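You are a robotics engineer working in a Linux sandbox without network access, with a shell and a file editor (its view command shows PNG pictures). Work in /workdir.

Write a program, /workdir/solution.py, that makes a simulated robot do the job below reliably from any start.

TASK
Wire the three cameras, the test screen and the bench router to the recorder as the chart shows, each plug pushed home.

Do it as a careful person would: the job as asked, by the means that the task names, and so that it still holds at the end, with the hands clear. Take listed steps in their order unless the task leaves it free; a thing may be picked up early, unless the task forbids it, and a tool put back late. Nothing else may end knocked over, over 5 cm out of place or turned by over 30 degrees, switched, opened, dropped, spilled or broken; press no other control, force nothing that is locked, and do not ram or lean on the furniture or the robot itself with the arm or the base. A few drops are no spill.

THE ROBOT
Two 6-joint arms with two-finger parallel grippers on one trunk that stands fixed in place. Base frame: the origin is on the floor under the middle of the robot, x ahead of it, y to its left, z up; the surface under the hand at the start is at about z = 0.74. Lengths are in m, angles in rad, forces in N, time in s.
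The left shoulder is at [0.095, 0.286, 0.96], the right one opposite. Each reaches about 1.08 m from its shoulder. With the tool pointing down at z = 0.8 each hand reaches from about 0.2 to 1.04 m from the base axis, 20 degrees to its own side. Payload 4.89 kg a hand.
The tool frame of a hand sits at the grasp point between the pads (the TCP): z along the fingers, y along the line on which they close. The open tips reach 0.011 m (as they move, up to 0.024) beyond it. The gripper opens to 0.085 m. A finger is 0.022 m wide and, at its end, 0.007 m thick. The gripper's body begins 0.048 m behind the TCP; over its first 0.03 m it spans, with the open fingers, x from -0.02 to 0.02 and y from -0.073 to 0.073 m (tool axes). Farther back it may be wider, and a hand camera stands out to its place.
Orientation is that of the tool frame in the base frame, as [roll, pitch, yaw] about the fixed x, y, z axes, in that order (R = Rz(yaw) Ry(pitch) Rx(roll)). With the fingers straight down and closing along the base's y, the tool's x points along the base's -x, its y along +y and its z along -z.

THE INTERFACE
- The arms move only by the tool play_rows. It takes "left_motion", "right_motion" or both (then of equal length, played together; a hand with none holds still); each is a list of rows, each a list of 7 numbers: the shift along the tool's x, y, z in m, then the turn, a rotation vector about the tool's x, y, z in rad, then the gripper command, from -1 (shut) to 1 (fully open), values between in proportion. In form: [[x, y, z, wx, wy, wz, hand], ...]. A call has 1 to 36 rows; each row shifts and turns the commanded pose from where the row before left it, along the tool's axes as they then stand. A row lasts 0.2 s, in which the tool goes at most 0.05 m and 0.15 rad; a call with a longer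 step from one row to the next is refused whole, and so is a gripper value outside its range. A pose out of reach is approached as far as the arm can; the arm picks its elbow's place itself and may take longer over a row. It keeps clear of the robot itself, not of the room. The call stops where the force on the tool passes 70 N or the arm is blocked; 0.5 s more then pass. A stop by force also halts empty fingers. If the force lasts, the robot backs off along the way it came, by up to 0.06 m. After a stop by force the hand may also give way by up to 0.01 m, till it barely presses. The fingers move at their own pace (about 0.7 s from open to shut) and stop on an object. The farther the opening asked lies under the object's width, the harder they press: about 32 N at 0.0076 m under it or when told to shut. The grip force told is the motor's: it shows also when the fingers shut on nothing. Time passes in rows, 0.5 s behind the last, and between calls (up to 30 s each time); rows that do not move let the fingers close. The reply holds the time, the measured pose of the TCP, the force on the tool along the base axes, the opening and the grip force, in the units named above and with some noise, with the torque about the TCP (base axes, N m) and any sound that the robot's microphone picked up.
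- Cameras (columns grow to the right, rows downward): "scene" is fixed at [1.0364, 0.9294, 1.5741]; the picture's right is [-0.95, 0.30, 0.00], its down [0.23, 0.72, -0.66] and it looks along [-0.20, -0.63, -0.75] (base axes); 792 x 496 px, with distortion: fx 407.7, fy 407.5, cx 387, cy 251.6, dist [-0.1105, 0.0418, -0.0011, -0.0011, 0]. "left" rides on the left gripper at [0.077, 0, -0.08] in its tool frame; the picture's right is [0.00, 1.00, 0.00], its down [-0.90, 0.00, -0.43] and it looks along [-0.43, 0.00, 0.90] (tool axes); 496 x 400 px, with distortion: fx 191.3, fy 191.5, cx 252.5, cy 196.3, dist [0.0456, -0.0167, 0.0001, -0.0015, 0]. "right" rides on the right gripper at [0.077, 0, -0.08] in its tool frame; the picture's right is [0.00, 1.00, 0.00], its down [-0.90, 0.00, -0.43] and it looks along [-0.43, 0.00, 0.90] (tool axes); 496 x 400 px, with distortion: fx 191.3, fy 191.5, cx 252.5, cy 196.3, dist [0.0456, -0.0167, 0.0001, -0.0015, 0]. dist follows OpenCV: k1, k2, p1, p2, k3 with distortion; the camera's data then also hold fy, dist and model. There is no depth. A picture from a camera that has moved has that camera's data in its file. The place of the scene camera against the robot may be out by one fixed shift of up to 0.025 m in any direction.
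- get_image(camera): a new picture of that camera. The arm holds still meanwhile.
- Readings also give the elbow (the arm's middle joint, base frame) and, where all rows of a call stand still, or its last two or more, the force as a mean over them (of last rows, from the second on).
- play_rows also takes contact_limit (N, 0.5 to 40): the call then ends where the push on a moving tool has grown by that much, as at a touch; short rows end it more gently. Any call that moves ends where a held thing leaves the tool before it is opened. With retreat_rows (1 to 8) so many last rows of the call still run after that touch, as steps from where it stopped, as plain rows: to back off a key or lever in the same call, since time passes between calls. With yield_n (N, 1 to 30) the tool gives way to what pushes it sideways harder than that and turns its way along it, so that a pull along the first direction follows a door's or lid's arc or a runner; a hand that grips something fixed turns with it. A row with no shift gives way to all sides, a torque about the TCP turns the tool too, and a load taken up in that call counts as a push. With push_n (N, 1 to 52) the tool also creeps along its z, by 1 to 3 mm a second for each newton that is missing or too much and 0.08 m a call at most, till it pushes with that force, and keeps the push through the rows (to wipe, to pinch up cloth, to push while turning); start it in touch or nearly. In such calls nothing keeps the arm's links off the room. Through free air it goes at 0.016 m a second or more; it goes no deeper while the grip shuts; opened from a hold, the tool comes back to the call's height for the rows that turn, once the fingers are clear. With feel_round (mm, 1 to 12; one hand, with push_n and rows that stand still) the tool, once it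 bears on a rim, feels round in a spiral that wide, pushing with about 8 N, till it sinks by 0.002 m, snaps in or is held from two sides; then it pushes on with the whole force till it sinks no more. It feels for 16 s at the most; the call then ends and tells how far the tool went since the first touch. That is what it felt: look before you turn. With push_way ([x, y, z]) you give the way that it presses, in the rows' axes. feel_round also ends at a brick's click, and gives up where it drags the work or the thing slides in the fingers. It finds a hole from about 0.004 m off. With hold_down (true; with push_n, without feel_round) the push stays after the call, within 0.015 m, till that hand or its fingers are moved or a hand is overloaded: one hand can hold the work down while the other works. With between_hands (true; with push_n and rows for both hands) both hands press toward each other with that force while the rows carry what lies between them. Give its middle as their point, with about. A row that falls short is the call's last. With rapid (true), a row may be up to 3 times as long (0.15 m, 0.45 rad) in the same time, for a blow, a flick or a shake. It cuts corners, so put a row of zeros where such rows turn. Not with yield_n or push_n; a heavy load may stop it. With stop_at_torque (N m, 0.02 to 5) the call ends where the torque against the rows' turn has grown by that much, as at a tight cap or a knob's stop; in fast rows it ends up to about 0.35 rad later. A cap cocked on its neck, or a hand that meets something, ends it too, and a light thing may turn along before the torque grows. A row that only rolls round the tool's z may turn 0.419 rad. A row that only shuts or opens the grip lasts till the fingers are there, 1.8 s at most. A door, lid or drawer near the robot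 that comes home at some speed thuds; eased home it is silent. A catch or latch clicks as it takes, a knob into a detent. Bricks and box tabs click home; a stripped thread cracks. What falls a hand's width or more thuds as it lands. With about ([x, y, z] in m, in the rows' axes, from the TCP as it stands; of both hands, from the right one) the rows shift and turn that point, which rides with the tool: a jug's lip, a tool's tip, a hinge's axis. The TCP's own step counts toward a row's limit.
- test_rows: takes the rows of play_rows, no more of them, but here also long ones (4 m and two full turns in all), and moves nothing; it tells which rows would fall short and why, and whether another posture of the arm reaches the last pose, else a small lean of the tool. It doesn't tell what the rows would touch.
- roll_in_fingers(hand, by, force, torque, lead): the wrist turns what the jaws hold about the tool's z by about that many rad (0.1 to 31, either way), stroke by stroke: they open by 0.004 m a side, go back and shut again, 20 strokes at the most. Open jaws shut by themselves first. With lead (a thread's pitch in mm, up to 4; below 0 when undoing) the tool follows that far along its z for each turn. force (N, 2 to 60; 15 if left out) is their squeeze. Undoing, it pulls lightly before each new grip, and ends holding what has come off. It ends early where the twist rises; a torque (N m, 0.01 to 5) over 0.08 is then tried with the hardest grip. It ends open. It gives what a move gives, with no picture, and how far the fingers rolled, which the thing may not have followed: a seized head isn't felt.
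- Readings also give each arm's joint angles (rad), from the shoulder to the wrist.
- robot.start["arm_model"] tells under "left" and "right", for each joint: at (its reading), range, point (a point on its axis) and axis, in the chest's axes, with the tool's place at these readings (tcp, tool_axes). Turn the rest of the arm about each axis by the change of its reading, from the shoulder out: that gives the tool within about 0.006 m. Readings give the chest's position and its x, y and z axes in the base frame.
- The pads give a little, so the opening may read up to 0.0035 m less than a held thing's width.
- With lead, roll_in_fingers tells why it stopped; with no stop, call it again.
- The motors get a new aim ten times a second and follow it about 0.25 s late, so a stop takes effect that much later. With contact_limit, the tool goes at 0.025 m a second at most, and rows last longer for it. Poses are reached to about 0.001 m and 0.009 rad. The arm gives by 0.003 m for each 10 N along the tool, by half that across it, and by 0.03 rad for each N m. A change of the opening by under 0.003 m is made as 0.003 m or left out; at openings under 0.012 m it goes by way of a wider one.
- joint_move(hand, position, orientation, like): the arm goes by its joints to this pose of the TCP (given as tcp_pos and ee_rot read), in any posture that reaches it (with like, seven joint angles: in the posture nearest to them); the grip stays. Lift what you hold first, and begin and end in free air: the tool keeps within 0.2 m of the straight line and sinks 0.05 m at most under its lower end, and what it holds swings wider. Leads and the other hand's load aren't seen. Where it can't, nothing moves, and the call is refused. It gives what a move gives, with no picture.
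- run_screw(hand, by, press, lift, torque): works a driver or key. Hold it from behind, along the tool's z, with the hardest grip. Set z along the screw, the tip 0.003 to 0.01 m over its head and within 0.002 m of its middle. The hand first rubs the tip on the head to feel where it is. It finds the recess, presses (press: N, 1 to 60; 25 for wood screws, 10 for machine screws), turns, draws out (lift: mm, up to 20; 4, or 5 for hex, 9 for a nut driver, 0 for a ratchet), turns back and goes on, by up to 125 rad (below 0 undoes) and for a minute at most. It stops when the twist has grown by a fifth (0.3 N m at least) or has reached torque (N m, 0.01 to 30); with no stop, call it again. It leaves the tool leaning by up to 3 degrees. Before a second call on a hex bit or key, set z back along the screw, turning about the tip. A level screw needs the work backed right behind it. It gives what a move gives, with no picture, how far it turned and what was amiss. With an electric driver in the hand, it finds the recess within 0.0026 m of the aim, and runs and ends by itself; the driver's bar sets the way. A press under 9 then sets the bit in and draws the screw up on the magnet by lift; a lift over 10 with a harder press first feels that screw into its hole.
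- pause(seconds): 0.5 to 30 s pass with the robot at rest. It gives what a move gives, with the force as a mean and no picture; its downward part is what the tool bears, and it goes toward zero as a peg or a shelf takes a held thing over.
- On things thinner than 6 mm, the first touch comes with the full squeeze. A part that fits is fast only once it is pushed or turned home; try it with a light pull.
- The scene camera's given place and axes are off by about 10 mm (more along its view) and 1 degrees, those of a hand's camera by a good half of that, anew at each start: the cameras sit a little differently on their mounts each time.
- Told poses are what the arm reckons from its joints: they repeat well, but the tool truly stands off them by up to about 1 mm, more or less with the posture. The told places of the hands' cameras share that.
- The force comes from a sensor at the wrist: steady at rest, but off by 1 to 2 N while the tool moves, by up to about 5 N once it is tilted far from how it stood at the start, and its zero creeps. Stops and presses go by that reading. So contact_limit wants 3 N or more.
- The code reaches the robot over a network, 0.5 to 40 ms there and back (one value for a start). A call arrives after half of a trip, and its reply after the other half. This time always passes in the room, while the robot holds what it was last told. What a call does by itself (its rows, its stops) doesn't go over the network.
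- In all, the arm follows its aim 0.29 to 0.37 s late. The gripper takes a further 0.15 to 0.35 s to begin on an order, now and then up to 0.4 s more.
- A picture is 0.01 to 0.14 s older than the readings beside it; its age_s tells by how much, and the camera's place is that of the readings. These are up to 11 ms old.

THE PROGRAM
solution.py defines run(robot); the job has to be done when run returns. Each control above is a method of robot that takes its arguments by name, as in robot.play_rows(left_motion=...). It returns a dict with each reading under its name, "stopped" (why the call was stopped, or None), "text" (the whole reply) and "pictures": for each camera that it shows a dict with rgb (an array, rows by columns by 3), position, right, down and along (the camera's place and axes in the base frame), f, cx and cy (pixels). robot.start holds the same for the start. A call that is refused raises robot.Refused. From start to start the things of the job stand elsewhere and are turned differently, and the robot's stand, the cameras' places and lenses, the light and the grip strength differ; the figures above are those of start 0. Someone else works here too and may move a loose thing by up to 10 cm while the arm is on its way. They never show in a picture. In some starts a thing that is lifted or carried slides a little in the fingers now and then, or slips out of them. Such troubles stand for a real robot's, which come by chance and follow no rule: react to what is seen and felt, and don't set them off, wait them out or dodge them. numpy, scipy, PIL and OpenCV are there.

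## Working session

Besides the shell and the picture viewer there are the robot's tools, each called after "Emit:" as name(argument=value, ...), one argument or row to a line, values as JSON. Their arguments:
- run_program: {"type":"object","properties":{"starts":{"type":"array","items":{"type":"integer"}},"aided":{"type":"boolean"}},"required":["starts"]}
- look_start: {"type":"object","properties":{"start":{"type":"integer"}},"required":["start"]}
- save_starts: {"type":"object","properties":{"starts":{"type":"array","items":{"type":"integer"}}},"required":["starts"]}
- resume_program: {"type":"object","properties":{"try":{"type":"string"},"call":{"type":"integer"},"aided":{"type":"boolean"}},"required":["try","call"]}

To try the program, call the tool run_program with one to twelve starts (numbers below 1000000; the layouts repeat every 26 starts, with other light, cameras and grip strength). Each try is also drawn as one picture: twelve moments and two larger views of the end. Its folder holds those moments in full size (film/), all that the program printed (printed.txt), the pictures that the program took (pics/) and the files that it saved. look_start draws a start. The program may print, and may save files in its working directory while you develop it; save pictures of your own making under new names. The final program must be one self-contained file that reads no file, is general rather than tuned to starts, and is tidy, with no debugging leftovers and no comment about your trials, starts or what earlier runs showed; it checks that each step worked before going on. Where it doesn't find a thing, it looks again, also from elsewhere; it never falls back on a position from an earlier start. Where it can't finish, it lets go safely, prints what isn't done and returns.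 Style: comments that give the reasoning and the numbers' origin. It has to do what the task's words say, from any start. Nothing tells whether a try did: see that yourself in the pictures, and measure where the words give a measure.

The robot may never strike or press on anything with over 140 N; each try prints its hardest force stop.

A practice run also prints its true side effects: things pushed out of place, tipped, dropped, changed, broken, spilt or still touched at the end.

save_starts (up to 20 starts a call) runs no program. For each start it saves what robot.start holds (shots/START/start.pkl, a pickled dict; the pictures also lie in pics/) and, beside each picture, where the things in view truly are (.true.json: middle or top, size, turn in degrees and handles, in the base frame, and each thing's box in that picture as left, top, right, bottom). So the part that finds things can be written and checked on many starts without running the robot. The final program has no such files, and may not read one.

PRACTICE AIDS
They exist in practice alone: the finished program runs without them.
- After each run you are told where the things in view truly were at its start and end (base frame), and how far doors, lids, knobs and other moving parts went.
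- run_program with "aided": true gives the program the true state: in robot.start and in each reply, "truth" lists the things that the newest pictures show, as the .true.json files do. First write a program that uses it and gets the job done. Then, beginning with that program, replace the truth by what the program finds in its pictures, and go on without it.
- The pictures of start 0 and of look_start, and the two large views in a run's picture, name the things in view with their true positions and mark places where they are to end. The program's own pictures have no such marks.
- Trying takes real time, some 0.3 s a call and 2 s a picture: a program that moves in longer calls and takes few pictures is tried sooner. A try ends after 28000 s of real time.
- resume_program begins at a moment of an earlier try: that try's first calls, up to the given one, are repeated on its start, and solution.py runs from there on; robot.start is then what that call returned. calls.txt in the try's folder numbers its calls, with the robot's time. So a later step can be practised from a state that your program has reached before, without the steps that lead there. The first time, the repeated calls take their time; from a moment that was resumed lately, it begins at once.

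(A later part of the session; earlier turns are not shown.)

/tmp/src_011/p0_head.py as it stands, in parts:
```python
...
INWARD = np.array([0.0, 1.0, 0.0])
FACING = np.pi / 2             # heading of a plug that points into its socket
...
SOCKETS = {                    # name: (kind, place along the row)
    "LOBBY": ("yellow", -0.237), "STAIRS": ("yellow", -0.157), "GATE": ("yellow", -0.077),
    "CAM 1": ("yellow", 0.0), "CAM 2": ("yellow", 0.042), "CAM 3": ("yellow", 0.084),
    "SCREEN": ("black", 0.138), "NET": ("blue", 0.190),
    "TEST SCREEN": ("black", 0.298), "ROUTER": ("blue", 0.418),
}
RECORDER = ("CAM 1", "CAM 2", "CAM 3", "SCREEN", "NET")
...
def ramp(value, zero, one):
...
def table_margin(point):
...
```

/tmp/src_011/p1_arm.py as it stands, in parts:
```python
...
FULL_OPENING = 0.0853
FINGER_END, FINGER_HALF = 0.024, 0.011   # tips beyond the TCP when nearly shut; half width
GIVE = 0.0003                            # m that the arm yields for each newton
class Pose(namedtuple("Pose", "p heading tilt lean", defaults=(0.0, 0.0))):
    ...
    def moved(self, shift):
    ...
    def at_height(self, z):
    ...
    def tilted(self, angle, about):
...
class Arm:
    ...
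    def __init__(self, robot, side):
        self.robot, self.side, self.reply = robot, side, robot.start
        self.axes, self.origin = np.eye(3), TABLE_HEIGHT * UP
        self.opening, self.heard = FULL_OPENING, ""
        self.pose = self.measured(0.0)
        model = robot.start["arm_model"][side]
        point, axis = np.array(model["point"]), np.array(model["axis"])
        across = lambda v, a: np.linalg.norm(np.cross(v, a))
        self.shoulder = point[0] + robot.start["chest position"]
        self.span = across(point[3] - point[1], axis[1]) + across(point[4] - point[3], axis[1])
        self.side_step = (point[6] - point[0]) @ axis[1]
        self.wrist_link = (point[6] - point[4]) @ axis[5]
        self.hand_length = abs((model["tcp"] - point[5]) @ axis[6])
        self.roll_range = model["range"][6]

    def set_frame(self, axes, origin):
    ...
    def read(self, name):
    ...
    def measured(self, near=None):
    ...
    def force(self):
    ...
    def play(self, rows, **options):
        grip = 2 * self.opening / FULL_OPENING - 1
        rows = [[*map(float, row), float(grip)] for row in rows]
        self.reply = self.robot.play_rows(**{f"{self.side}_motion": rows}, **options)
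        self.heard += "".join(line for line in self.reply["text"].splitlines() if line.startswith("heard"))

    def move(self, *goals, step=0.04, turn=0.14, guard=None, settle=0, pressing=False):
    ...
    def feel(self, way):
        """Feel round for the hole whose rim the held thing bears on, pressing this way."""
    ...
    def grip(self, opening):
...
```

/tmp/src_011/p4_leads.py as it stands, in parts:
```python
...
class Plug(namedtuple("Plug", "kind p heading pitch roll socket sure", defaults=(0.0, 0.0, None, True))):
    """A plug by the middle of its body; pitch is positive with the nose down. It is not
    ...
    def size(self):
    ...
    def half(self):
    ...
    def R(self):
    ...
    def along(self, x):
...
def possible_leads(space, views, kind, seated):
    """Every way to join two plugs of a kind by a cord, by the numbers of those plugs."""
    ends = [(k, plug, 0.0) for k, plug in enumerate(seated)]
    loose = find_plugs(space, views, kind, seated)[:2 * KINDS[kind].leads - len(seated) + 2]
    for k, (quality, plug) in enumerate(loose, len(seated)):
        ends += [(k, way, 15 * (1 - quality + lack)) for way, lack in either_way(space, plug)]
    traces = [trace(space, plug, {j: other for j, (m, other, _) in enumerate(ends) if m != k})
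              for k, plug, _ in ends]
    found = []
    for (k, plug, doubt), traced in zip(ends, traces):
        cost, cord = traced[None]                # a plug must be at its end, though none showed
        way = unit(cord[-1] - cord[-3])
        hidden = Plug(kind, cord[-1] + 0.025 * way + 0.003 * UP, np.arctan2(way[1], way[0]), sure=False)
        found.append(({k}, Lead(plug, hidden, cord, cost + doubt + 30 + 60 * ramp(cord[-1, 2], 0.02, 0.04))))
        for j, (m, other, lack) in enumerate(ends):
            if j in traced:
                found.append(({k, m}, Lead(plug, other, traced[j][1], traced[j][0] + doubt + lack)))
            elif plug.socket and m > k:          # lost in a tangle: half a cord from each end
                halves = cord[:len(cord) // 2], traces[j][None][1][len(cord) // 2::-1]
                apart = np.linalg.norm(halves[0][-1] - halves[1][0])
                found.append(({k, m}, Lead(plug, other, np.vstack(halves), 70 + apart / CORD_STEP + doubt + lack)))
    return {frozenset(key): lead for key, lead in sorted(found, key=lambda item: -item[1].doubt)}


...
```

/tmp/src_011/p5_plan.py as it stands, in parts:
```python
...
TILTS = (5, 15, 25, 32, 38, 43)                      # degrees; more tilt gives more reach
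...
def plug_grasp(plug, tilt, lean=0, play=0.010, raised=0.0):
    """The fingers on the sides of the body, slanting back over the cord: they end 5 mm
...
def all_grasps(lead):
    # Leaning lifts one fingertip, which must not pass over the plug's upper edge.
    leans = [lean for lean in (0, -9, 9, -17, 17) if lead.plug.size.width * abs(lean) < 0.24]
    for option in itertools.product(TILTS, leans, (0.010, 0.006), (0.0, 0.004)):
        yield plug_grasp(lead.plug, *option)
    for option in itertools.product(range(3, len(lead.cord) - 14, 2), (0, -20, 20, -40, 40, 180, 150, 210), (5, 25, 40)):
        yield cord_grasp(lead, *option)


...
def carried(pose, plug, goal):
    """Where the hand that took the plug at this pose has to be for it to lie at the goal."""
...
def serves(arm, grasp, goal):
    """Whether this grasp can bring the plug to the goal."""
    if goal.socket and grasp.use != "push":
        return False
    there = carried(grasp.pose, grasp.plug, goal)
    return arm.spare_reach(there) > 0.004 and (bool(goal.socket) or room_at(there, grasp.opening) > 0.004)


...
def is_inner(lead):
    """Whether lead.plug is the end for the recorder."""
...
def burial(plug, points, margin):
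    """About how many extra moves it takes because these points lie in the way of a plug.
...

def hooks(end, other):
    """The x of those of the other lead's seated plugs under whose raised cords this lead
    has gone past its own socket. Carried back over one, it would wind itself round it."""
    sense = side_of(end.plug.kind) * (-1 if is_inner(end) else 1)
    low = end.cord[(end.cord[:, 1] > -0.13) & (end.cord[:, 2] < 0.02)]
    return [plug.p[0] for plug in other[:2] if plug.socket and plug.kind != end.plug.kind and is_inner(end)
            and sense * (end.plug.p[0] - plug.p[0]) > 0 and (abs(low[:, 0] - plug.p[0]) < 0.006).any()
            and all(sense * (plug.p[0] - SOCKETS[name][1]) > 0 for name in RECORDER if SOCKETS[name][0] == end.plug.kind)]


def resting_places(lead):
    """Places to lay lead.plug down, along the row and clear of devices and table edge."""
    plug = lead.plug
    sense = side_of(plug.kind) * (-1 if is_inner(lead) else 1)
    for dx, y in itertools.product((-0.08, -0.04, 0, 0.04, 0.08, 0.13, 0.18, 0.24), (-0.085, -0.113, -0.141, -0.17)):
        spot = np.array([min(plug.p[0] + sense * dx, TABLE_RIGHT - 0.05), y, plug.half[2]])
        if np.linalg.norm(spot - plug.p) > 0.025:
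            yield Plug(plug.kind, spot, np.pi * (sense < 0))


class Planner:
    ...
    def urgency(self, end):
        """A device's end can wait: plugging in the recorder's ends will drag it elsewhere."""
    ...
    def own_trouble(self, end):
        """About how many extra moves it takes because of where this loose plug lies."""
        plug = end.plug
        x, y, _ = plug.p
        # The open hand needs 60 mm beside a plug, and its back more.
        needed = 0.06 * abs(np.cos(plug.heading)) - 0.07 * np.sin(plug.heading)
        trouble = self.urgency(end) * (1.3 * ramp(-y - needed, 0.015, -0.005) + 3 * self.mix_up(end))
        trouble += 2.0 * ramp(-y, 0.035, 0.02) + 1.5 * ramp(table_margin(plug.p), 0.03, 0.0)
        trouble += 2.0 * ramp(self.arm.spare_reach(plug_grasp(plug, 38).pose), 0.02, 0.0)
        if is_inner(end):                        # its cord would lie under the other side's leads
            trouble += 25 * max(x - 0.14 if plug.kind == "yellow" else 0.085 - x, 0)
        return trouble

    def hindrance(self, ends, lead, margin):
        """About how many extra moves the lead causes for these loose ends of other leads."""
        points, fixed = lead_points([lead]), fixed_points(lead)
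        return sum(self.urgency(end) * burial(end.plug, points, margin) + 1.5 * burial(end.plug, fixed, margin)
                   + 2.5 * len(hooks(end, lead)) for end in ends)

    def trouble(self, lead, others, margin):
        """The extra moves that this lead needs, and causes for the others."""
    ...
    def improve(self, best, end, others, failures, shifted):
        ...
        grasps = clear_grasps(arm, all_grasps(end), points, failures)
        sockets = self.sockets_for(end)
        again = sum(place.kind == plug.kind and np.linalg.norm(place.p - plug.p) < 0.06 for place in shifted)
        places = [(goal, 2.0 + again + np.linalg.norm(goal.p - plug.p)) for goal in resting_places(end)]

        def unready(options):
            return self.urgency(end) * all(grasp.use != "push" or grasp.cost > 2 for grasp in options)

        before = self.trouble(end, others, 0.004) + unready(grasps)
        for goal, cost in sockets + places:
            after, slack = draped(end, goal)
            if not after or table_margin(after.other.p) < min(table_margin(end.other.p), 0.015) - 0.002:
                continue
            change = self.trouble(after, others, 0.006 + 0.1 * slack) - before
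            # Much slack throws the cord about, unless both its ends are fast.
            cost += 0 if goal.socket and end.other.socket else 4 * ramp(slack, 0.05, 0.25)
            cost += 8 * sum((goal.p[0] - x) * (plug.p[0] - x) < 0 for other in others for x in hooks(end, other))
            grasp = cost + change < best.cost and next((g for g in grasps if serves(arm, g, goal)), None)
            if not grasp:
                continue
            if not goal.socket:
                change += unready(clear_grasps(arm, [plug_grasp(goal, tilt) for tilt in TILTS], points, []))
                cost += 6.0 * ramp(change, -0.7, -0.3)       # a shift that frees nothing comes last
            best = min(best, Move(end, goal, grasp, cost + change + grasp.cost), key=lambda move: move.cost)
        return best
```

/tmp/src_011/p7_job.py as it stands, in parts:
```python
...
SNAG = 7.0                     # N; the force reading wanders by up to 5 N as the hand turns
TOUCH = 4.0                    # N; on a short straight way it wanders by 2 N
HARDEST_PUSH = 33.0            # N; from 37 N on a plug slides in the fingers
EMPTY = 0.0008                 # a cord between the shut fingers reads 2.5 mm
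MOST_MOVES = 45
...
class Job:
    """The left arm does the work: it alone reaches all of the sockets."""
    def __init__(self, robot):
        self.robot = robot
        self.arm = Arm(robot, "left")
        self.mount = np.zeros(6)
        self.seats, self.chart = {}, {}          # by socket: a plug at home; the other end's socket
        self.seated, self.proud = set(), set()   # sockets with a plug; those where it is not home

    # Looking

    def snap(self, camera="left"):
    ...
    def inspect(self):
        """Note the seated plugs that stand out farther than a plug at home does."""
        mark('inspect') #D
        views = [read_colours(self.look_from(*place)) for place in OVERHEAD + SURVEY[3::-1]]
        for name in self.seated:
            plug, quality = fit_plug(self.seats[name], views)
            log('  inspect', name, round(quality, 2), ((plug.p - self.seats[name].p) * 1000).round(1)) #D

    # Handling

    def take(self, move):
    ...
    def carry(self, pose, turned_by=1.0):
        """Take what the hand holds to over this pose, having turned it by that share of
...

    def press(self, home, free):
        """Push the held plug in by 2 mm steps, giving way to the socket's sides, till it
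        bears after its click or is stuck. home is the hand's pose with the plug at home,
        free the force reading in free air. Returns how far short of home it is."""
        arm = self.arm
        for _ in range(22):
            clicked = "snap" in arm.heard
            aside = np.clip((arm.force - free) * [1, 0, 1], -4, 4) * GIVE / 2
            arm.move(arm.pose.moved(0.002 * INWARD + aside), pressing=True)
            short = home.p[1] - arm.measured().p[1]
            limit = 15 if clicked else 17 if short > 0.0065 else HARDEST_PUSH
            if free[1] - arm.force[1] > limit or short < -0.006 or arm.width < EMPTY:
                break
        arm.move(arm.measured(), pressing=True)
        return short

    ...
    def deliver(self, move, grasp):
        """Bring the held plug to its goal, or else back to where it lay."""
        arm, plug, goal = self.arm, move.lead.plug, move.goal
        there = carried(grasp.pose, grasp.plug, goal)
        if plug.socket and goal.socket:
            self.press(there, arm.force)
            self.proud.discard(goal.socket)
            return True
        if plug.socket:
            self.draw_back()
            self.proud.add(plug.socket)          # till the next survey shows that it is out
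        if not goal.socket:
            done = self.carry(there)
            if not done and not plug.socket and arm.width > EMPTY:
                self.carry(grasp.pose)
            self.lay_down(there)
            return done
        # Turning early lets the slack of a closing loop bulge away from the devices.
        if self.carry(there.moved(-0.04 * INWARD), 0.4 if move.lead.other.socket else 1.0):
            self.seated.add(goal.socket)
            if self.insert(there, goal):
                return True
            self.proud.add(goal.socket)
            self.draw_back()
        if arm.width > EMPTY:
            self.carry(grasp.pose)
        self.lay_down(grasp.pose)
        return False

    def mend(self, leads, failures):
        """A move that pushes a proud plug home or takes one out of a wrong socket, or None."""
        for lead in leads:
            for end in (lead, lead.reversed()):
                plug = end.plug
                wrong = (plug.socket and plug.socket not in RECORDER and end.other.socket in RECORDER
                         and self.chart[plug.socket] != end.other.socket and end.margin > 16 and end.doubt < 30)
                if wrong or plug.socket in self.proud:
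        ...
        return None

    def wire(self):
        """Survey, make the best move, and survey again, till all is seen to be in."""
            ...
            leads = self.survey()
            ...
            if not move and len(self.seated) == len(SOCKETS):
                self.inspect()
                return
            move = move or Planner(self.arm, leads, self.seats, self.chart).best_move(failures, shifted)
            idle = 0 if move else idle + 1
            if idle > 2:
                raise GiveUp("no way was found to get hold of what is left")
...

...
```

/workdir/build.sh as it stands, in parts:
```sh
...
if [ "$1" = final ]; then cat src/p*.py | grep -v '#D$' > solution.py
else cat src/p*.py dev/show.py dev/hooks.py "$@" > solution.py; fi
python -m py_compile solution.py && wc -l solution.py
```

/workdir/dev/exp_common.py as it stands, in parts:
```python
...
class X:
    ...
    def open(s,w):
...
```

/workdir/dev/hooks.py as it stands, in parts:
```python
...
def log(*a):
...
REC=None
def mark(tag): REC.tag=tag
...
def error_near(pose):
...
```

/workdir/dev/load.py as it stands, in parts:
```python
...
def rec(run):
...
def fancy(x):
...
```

View /workdir/v/a.png

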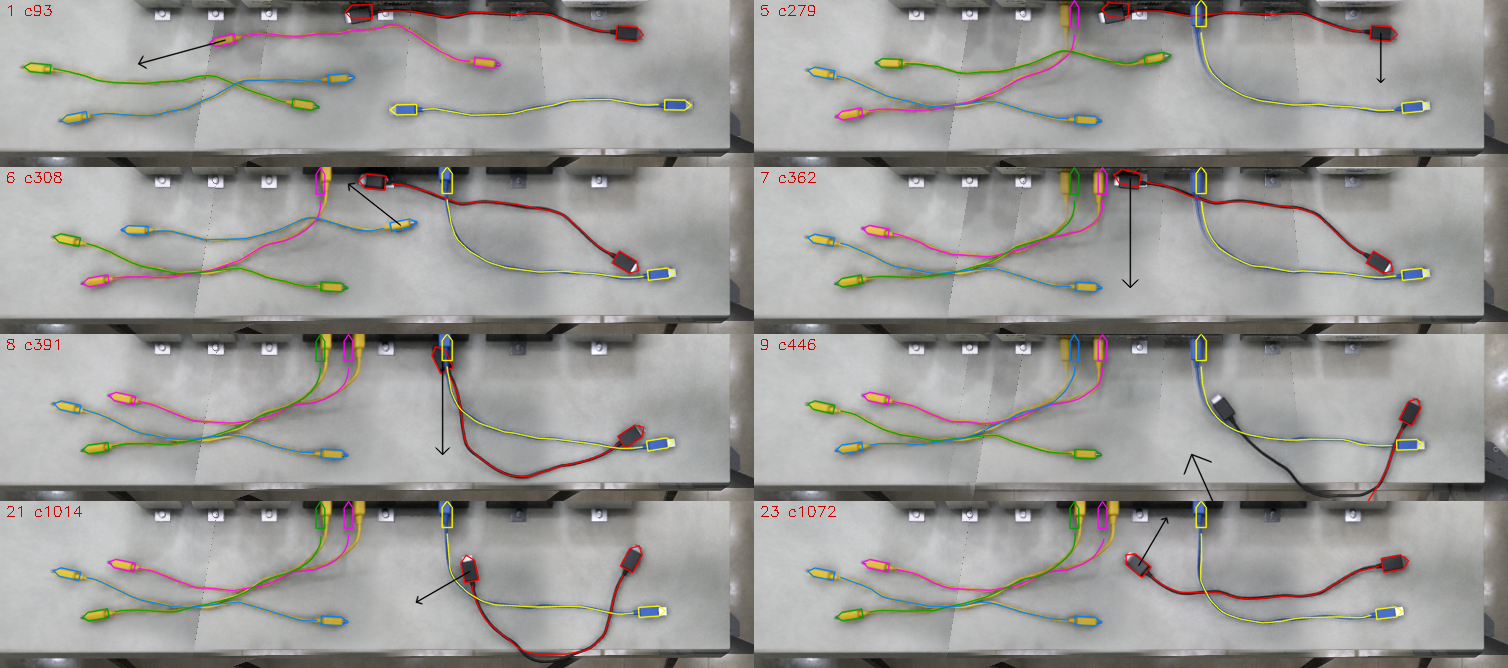

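```bash
cd /workdir && python - <<'E'
s=open('src/p4_leads.py').read()
s=s.replace('''            elif plug.socket and m > k:          # lost in a tangle: half a cord from each end''','''            elif m > k:                          # lost on the way: half a cord from each end''')
open('src/p4_leads.py','w').write(s)
s=open('src/p5_plan.py').read()
s=s.replace('''    for option in itertools.product(TILTS, leans, (0.010, 0.006), (0.0, 0.004)):
        yield plug_grasp(lead.plug, *option)
    for option in itertools.product(range(3, len(lead.cord) - 14, 2), (0, -20, 20, -40, 40, 180, 150, 210), (5, 25, 40)):
''','''    if lead.plug.sure or table_margin(lead.plug.p) > 0:
        for option in itertools.product(TILTS, leans, (0.010, 0.006), (0.0, 0.004)):
            yield plug_grasp(lead.plug, *option)
    spots = [k for k in range(3, len(lead.cord) - 14, 2) if table_margin(lead.cord[k]) > 0.006]
    for option in itertools.product(spots, (0, -20, 20, -40, 40, 180, 150, 210), (5, 25, 40)):
''')
s=s.replace('''    there = carried(grasp.pose, grasp.plug, goal)
    return arm''','''    if grasp.use == "cord" and table_margin(goal.p) < 0.07:      # too inexact for the edge
        return False
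    there = carried(grasp.pose, grasp.plug, goal)
    return arm''')
a=s.index('def hooks('); b=s.index('def resting_places(')
s=s[:a]+'''def hooks(end, other):
    """The x of those of the other lead's seated plugs under whose raised cords this lead
    has gone past its own socket. Carried back over one, it would wind itself round it."""
    own = [SOCKETS[name][1] for name in RECORDER if SOCKETS[name][0] == end.plug.kind][-1]
    low = end.cord[(end.cord[:, 1] > -0.13) & (end.cord[:, 2] < 0.02), 0]
    return [x for x in (SOCKETS[plug.socket][1] for plug in other[:2] if plug.socket)
            if is_inner(end) and (end.plug.p[0] - x) * (x - own) > 0 and (abs(low - x) < 0.006).any()]


def touching(lead, others):
    """How many of the other leads this one's cord crosses or touches."""
    cord = cKDTree(lead.cord)
    return sum(cord.query(other.cord)[0].min() < 0.008 for other in others)


'''+s[b:]
s=s.replace('''        return sum(self.urgency(end) * burial(end.plug, points, margin) + 1.5 * burial(end.plug, fixed, margin)
                   + 2.5 * len(hooks(end, lead)) for end in ends)
''','''        total = 0.0
        for end in ends:
            x, y, _ = end.plug.p
            total += self.urgency(end) * burial(end.plug, points, margin) + 1.5 * burial(end.plug, fixed, margin)
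            # A plug at a device's foot has to be fetched by its cord, which takes room.
            total += 2.0 * ramp(y, -0.035, -0.02) * any(plug.socket and abs(plug.p[0] - x) < 0.14 for plug in lead[:2])
            total += 2.5 * len(hooks(end, lead))
        return total
''')
s=s.replace('''        before = self.trouble(end, others, 0.004) + unready(grasps)
''','''        before, tangled = self.trouble(end, others, 0.004) + unready(grasps), touching(end, others)
''')
s=s.replace('''            cost += 8 * sum(''','''            # A cord that is pushed along sweeps aside the ones that it touches.
            cost += 15 * tangled * max((after.other.p - end.other.p) @ end.other.R[:, 0], 0)
            cost += 8 * sum(''')
s=s.replace("1.5 * ramp(table_margin(plug.p), 0.03, 0.0)","3.0 * ramp(table_margin(plug.p), 0.03, -0.03)")
open('src/p5_plan.py','w').write(s)
s=open('src/p7_job.py').read()
s=s.replace('''((plug.p - self.seats[name].p) * 1000).round(1)) #D
''','''((plug.p - self.seats[name].p) * 1000).round(1)) #D
            if quality > 0.5 and self.seats[name].p[1] - plug.p[1] > 0.002:     # twice the fit's error
                self.proud.add(name)
''')
s=s.replace('''                self.inspect()
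                return
''','''                self.inspect()
                move = self.mend(leads, failures)
                if not move:
                    return
''')
s=s.replace('''            self.press(there, arm.force)
            self.proud.discard(goal.socket)
            return True
''','''            arm.heard = ""
            self.press(there, arm.force)
            self.proud.discard(goal.socket)
            return "snap" in arm.heard
''')
open('src/p7_job.py','w').write(s)
E
./build.sh; python dev/t_surveys.py 011_start24:9,12 011_start6:0,1,2 | cut -c5-200;  python dev/t_plan.py 011_start24 011_start24:2 011_start1 011_start6 | cut -c1-330; grep -h 'front' runs/011*/log.txt | sed 's/[][]/ /g' | awk '{y=$3;z=$4;p=$6; if (z<37.8||z>41.3||p>2||p<-6||y>-32||y<-36.5) print}'; grep -h -B3 -A7 feel_round runs/011_start5/log.txt | cut -c1-130
```

```text
1611 solution.py
start24:9 | yel 8 7 7 | bla 90 | blu 9  OFF bla(503,-109,7 h63 p4)[   1.    1.   -0. -180.] OFF bla(225,-102,6 h127 p0)[ -0.   1.   0. 180.] 13s
start24:12 | yel 8 7 7 | bla 90 | blu 9  OFF bla(503,-109,6 h63 p4)[  1.   2.  -0. 180.] OFF bla(225,-102,6 h127 p-0)[ -0.   1.   0. 180.] 14s
start6:0 | yel 16 13 11 | bla 8 | blu 17  7s
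start6:1 | yel 11+5 11 10+5 | bla 8 | blu 14  9s
start6:2 | yel 12+0 11+0 11 | bla 8 | blu 15  8s
011_start24 15 moves 15s yel(-67,-42>yel(-107,-170 -1.1 shift 0.4 | yel(-107,-170>yel(-287,-85 0.5 | bla(64,-44>bla(104,-113 -0.8 shift 1.1 | blu(129,-154>NET 0.0 | yel(-26,-146>yel(14,-170 0.2 | yel(27,-107>CAM 1 0.0 | yel(108,-72>CAM 2 -0.1 | bla(104,-113>SCREEN 0.1 | bla(446,-41>bla(486,-85 0.3 shift 0.6 | bla(486,-85>TEST SC
011_start24:2 15 moves 15s yel(-26,-146>yel(14,-170 0.1 | yel(26,-107>CAM 1 1.8 | bla(459,-39>bla(539,-85 1.0 cord 2.1 | bla(154,-15>bla(194,-113 -0.2 cord 1.9 | yel(120,-77>CAM 2 0.1 | yel(14,-170>CAM 3 0.9 | yel(-276,-84>yel(-316,-85 0.4 shift 0.8 | yel(-325,-157>GATE 1.0 | yel(-237,-104>yel(-237,-141 0.1 shift 0.4 | yel(-237,
011_start1 14 moves 11s yel(188,-36>yel(108,-113 -1.9 shift 0.7 | bla(173,-88>SCREEN 0.8 | blu(151,-151>NET 0.0 | yel(62,-38>yel(102,-170 1.4 shift 0.7 | yel(24,-144>yel(24,-85 1.0 shift 0.3 | yel(24,-85>CAM 1 -0.0 | yel(108,-113>CAM 2 0.3 | yel(102,-170>CAM 3 0.4 | bla(461,-102>TEST SCREEN 0.0 | blu(508,-177>ROUTER 0.0 | yel(-3
011_start6 12 moves 10s yel(-165,-33>yel(-345,-141 -2.2 shift 0.7 | bla(132,-88>SCREEN 1.0 | blu(168,-175>NET 0.0 | yel(24,-30>yel(64,-113 0.5 shift 0.5 | yel(44,-74>CAM 1 0.4 | yel(64,-113>CAM 2 0.6 | yel(84,-166>CAM 3 -0.3 | yel(-326,-139>GATE -2.9 | yel(-240,-115>STAIRS -0.2 | bla(456,-84>TEST SCREEN 0.0 | blu(512,-161>ROUTER
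  front  418.4 -31.6  38.8  90.1  -2.  
  front   83.9 -31.2  40.   90.1  -2.  
  front  190.1 -31.9  39.7  90.   -2.  
  front  138.4 -34.4  37.7 -90.    0.  
  front   42.5 -31.6  39.9  89.9  -2.  
  front  418.7 -30.7  40.2  89.9  -2.  
  front  189.5 -31.4  39.9  91.   -1.  
  front  -77.9 -31.4  39.6  90.   -3.  
  front  -158.5  -31.4   38.9   90.    -2.  
  front  -237.7  -31.5   40.1   91.    -2.  
  front   41.7 -31.3  40.   90.   -2.  
  front  417.9 -31.2  40.2  89.   -3.  
      294 528  p [137.6 -32.9  61.2] F [ -2.  -15.6   0.8] w 21.2 31.0 
      295 529  p [137.4 -32.6  61.3] F [  1.5 -21.8   1.6] w 21.2 30.4 
      296 530  p [136.8 -32.5  61.3] F [-1.3 -1.3 -1.4] w 21.2 31.4 
      297 537 {'push_n': 14, 'feel_round': 4} p [139.2 -27.3  64.6] F [-2.1 -0.4 -0.8] w 21.2 30.8 ['the left tool went since the 
      298 538  p [139.2 -27.3  64.7] F [-2.  -5.6 -0.6] w 21.2 29.9 
      299 538  p [139.2 -27.1  64.8] F [ -1.  -10.7  -0.3] w 21.2 31.0 
      300 539  p [139.2 -27.   65. ] F [ -0.9 -17.7   0.5] w 21.2 30.4 
      301 540  p [139.2 -26.8  65.1] F [ -0.1 -21.8   1.1] w 21.2 31.2 
      302 541  p [139.2 -26.5  65.5] F [ -1.5 -26.4  -0.3] w 20.8 30.6 
      303 542  p [139.2 -24.2  65. ] F [ -2.5 -24.2  -2.6] w 20.8 30.7 
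      304 543  p [139.1 -23.8  65. ] F [ -1.6 -30.9  -0.1] w 20.8 30.9 
--
      576 990  p [417.4 -41.1  60.3] F [ -2.5 -14.4   1.4] w 14.8 31.1 
      577 991  p [417.4 -40.8  60.1] F [ -2.4 -19.    2.1] w 14.8 31.0 
      578 992  p [417.4 -40.8  60.1] F [-2.1  1.6 -1.1] w 14.8 31.3 
      579 996 {'push_n': 14, 'feel_round': 4} p [418.8 -30.2  61.3] F [-1.1  0.2 -0.8] w 14.8 31.2 ['the left tool went since the 
      580 997  p [418.8 -30.2  61.4] F [-2.5 -5.5 -0.5] w 14.8 31.1 
      581 998  p [418.8 -30.   61.5] F [ -2.  -10.7   0.1] w 14.8 30.5 
      582 999  p [418.6 -28.5  61.6] F [ -0.8 -11.9   0. ] w 14.8 31.0 ['heard: snap']
      583 1000  p [418.8 -27.2  61.4] F [ -0.9 -14.1   0.4] w 14.8 30.8 
      584 1001  p [418.8 -27.2  61.4] F [-1.  -0.1 -1.8] w 14.8 30.7 
      585 1002  p [418.8 -27.2  61.4] F [-1.6  1.5 -1.4] w 22.8 0.1 
      586 1005 {'contact_limit': 7.0} p [417.3 -47.4 106.6] F [-1.8  1.5 -1.3] w 22.8 0.1 
```

```bash
cd /workdir && cat > dev/t_force.py <<'E'
import sys,re
for run in sys.argv[1:]:
    out=[];peak=None;g=0;dx=[]
    X={"LOBBY":-237,"STAIRS":-157,"GATE":-77,"CAM 1":0,"CAM 2":42,"CAM 3":84,"SCREEN":138,"NET":190,"TEST SCREEN":298,"ROUTER":418}
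    for l in open(run+'/log.txt'):
        if l.startswith('MOVE'): k=l.split()[2][:3]; name=re.search(r'-> (.*?) -?\d+\.\d+ ',l)[1]
        if l.startswith('  front'): peak=0
        m=re.search(r' p \[(.*?)\] F \[(.*?)\] w (\S+) (\S+)',l)
        if m and peak is not None:
            if 'snap' in l: out.append((k,round(peak))); peak=None; dx.append(round(float(m[1].split()[0])-X.get(name,0),1))
            else: peak=max(peak,-float(m[2].split()[1])); g=m[4]
    print(run[5:],'grip',g,{k:[p for q,p in out if q==k] for k in('yel','bla','blu')},*dx)
E
python dev/t_force.py runs/009* runs/011*
```

```text
009_start1 grip 38.0 {'yel': [8, 14, 15], 'bla': [23], 'blu': [10]} 0.8 0.7 0.9 0.8 0.8
009_start16 grip 36.3 {'yel': [18, 13, 21, 12, 11, 16], 'bla': [18, 26], 'blu': [12, 11]} 0.4 0.4 0.3 0.4 0.4 0.4 0.1 0.0 0.4 0.5
009_start19 grip 28.8 {'yel': [8, 14, 22, 10, 13, 18], 'bla': [12, 16], 'blu': [12, 12]} -0.8 -0.3 -0.5 -0.6 -0.2 -0.5 -0.6 -0.5 -0.2 -0.1
009_start24 grip 35.0 {'yel': [10, 8, 15, 14, 10], 'bla': [13, 12], 'blu': [14]} -0.6 -1.0 -0.6 -0.4 -0.7 -1.1 -1.1 -0.5
011_start1 grip 37.4 {'yel': [14, 9, 14, 10, 8, 13], 'bla': [20, 16], 'blu': [10, 12]} 0.9 1.3 1.2 0.9 0.9 0.9 1.1 1.2 1.1 1.1
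011_start2 grip 33.4 {'yel': [13, 10, 21, 9, 9, 14], 'bla': [17, 13], 'blu': [12, 31]} -0.1 0.2 -0.4 -0.5 0.0 -0.2 -0.3 0.0 -0.2 -1.6
011_start24 grip 35.0 {'yel': [9, 17, 10, 14, 12, 10], 'bla': [12, 11], 'blu': [15, 15]} -0.3 -0.9 -0.7 -1.0 -0.8 -0.5 -0.7 -0.7 -1.0 -0.6
011_start3 grip 35.4 {'yel': [19, 12, 16, 22, 10, 13], 'bla': [18, 18], 'blu': [21, 11]} 1.1 0.9 0.8 1.0 1.5 1.0 0.8 0.7 0.6 0.7
011_start4 grip 37.6 {'yel': [27, 13, 10, 15, 13, 14], 'bla': [16, 21], 'blu': [11, 21]} -1.4 -1.4 -1.2 -1.5 -1.1 -1.0 -1.0 -0.3 -1.7 -1.0
011_start5 grip 30.5 {'yel': [8, 12, 9, 20, 6, 18], 'bla': [35, 9], 'blu': [10, 19]} 1.1 0.9 1.1 1.1 1.2 1.4 1.2 1.2 1.4 0.6
011_start6 grip 40.9 {'yel': [10, 11, 15, 9, 9, 12], 'bla': [18, 20], 'blu': [15, 10]} -0.5 -0.1 -0.2 -0.1 0.1 -0.1 -0.2 0.2 -0.4 -0.2
011_start7 grip 32.3 {'yel': [16, 19, 13, 9, 12, 20], 'bla': [18, 14], 'blu': [10, 19]} -0.7 -0.8 -1.0 -0.5 -0.7 -1.0 -0.9 -1.1 -0.7 -0.6
```

```bash
cd /workdir && python - <<'E'
s=open('src/p7_job.py').read()
a=s.index('    def press(self'); b=s.index('    def mend(self')
s=s[:a]+'''    def press(self, home, free, hardest):
        """Push the plug in by 2 mm steps, giving way to the socket's sides, till it bears
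        after its click or is stuck. home is the hand's y with the plug at home, free the
        force reading in free air. Returns how far short of home it is."""
        arm = self.arm
        for _ in range(24):
            clicked = arm.clicked
            aside = np.clip((arm.force - free) * [1, 0, 1], -4, 4) * GIVE / 2
            arm.move(arm.pose.moved(0.002 * INWARD + aside), pressing=True)
            short = home - arm.measured().p[1]
            limit = 15 if clicked or short > ON_RIM else hardest
            if free[1] - arm.force[1] > limit or short < -0.006 or arm.width < EMPTY:
                break
        arm.move(arm.measured(), pressing=True)
        return short

    def insert(self, home, seat):
        """Push the held plug home. Returns how far short it is: 0 once it has clicked."""
        arm = self.arm
        # The push tips a plug's nose down, which jams it, so it starts 2 degrees up.
        home = home.tilted(np.radians(2), seat.tip)
        front = home.moved([np.median(self.misses or 0), -0.019, 0])
        if not arm.move(front.moved(-0.01 * INWARD), front, guard=SNAG, settle=1):
            return np.inf
        arm.move(front, settle=2)
        mark('front'); self.snap(); log('  front', error_near(front)) #D
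        free, arm.clicked = arm.force, False
        # A plug slides in the fingers once the push is about as hard as their grip.
        hardest = 0.8 * arm.read("grasp_force")
        hardest = TEST.get('hardest', hardest) #D
        short = self.press(home.p[1], free, hardest)
        if not arm.clicked and short > ON_RIM and arm.width > EMPTY:
            arm.feel(INWARD)
            short = self.press(home.p[1], free, hardest)
        if not arm.clicked and abs(short) < ON_RIM and arm.width > EMPTY:
            before = arm.pose.p[1]
            arm.move(arm.pose.tilted(np.radians(6), seat.along(seat.half[0])), turn=0.04)
            short = self.press(home.p[1] + arm.pose.p[1] - before, free, hardest)
        if arm.clicked:
            self.misses.append(arm.pose.p[0] - home.p[0])
        return 0.0 if arm.clicked else max(abs(short), 0.001)

    def shove(self, seat):
        """Let go of a plug that is part way in and push it on by its shoulders, with the
        fingers on either side of its sleeve; True if it is home then."""
        arm = self.arm
        arm.grip(seat.size.width + 0.008)
        pose = arm.measured()
        shoulder = np.array([pose.p[0], *seat.along(-seat.half[0])[1:]])
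        home = pose._replace(p=shoulder - pose.R @ [-FINGER_HALF, 0, FINGER_END])
        arm.move(home.moved(-0.014 * INWARD), step=0.01)
        arm.grip(0.0092)
        arm.move(arm.pose, settle=2)
        arm.clicked = False
        short = self.press(home.p[1], arm.force, HARDEST_PUSH)
        log('  shove', short, arm.clicked) #D
        arm.move(arm.pose.moved(-0.002 * INWARD))
        arm.grip(0.016)
        return arm.clicked or abs(short) < 0.001

    def draw_back(self):
        """Draw the held plug straight out of, or away from, its socket."""
        self.arm.move(self.arm.measured().moved(-0.03 * INWARD), step=0.002)

    def deliver(self, move, grasp):
        """Bring the held plug to its goal; False if it had to go back, or was lost."""
        arm, socket, goal = self.arm, move.lead.plug.socket, move.goal
        there = carried(grasp.pose, grasp.plug, goal)
        if socket and not goal.socket:
            self.proud.add(socket)               # till a survey shows that it is out
            self.draw_back()
        if not goal.socket:
            done = self.carry(there)
        # Turning early lets the slack of a closing loop bulge away from the devices.
        elif socket or self.carry(there.moved(-0.04 * INWARD), 0.4 if move.lead.other.socket else 1.0):
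            self.seated.add(goal.socket)
            self.proud.add(goal.socket)
            short = 0.001 if socket else self.insert(there, goal)
            if short == 0 or short < ON_RIM and arm.width > EMPTY and self.shove(goal):
                self.proud.remove(goal.socket)
            if short < ON_RIM:
                return goal.socket not in self.proud
            self.draw_back()
            done = False
        else:
            done = False
        if not done and not socket and arm.width > EMPTY:
            there = grasp.pose
            self.carry(there)
        if arm.width > EMPTY:
            arm.move(arm.pose.at_height(there.p[2] + 0.001), guard=TOUCH)
        return done

'''+s[b:]
s=s.replace('''HARDEST_PUSH = 33.0            # N; from 37 N on a plug slides in the fingers
''','''HARDEST_PUSH = 48.0            # N; plugs take 45 N at the most
ON_RIM = 0.0065                # a plug that stops farther from home has not found its hole
''')
s=s.replace('''those where it is not home
''','''those where it is not home
        self.misses = []                         # how far to the right of the aim plugs went in
''')
open('src/p7_job.py','w').write(s)
s=open('src/p1_arm.py').read()
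s=s.replace('self.opening, self.heard = FULL_OPENING, ""','self.opening, self.clicked = FULL_OPENING, False')
s=s.replace('''        self.heard += "".join(line for line in self.reply["text"].splitlines() if line.startswith("heard"))
''','''        self.clicked |= any(line.startswith("heard") and "snap" in line for line in self.reply["text"].splitlines())
''')
open('src/p1_arm.py','w').write(s)
s=open('dev/hooks.py').read()
s=s.replace("TR=[]\n","TR=[]; TEST={}\n")
open('dev/hooks.py','w').write(s)
E
cat > dev/mkresume.py <<'E'
# usage: mkresume.py RUN SURVEY_INDEX > dev/expN.py ; gives setup(robot) that restores the job's state at that survey
exec(open('/workdir/dev/load.py').read())
start,R=rec(sys.argv[1]); r=[r for r in R if r.get('note')=='survey'][int(sys.argv[2])]
print('call',r['call'],file=sys.stderr)
print('AX=np.array(%r); OR=np.array(%r); MOUNT=np.array(%r); SEATED=%r; SEATS=%r'%(r['axes'].tolist(),r['origin'].tolist(),r['mount'].tolist(),r['seated'],{k:v.p.tolist() for k,v in fancy(r['seats']).items()}))
print('''def setup(robot):
    job=Job(robot); robot.job=job; arm=job.arm; job.mount=MOUNT
    arm.set_frame(AX,OR); arm.pose=arm.measured(FACING); arm.opening=0.02; job.seated=set(SEATED)
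    job.seats={n:Plug(SOCKETS[n][0],np.array(p),FACING,socket=n) for n,p in SEATS.items()}
    pairs=[("LOBBY","CAM 2"),("STAIRS","CAM 3"),("GATE","CAM 1"),("TEST SCREEN","SCREEN"),("ROUTER","NET")]
    job.chart=dict(pairs+[p[::-1] for p in pairs])
    return job
def tr(job,kind):
    job.snap(); log('TRUTH',[(((np.array(t['centre'])-OR)@AX*1000).round(),t['yaw'],t['tilt'],t['foot_top_z']) for t in REC.truth if kind in t['name'] and 'plug' in t['name']])
''')
E
python dev/mkresume.py 011_start2 1 > dev/exp3.py; cat >> dev/exp3.py <<'E'
def _run(robot):
    job=setup(robot); TEST['hardest']=3.0
    global MOST_MOVES
    MOST_MOVES=5
    try: job.wire()
    except GiveUp as e: log(e)
    job.inspect()
E
./build.sh dev/exp3.py
```

```text
1650 solution.pycall 98
```

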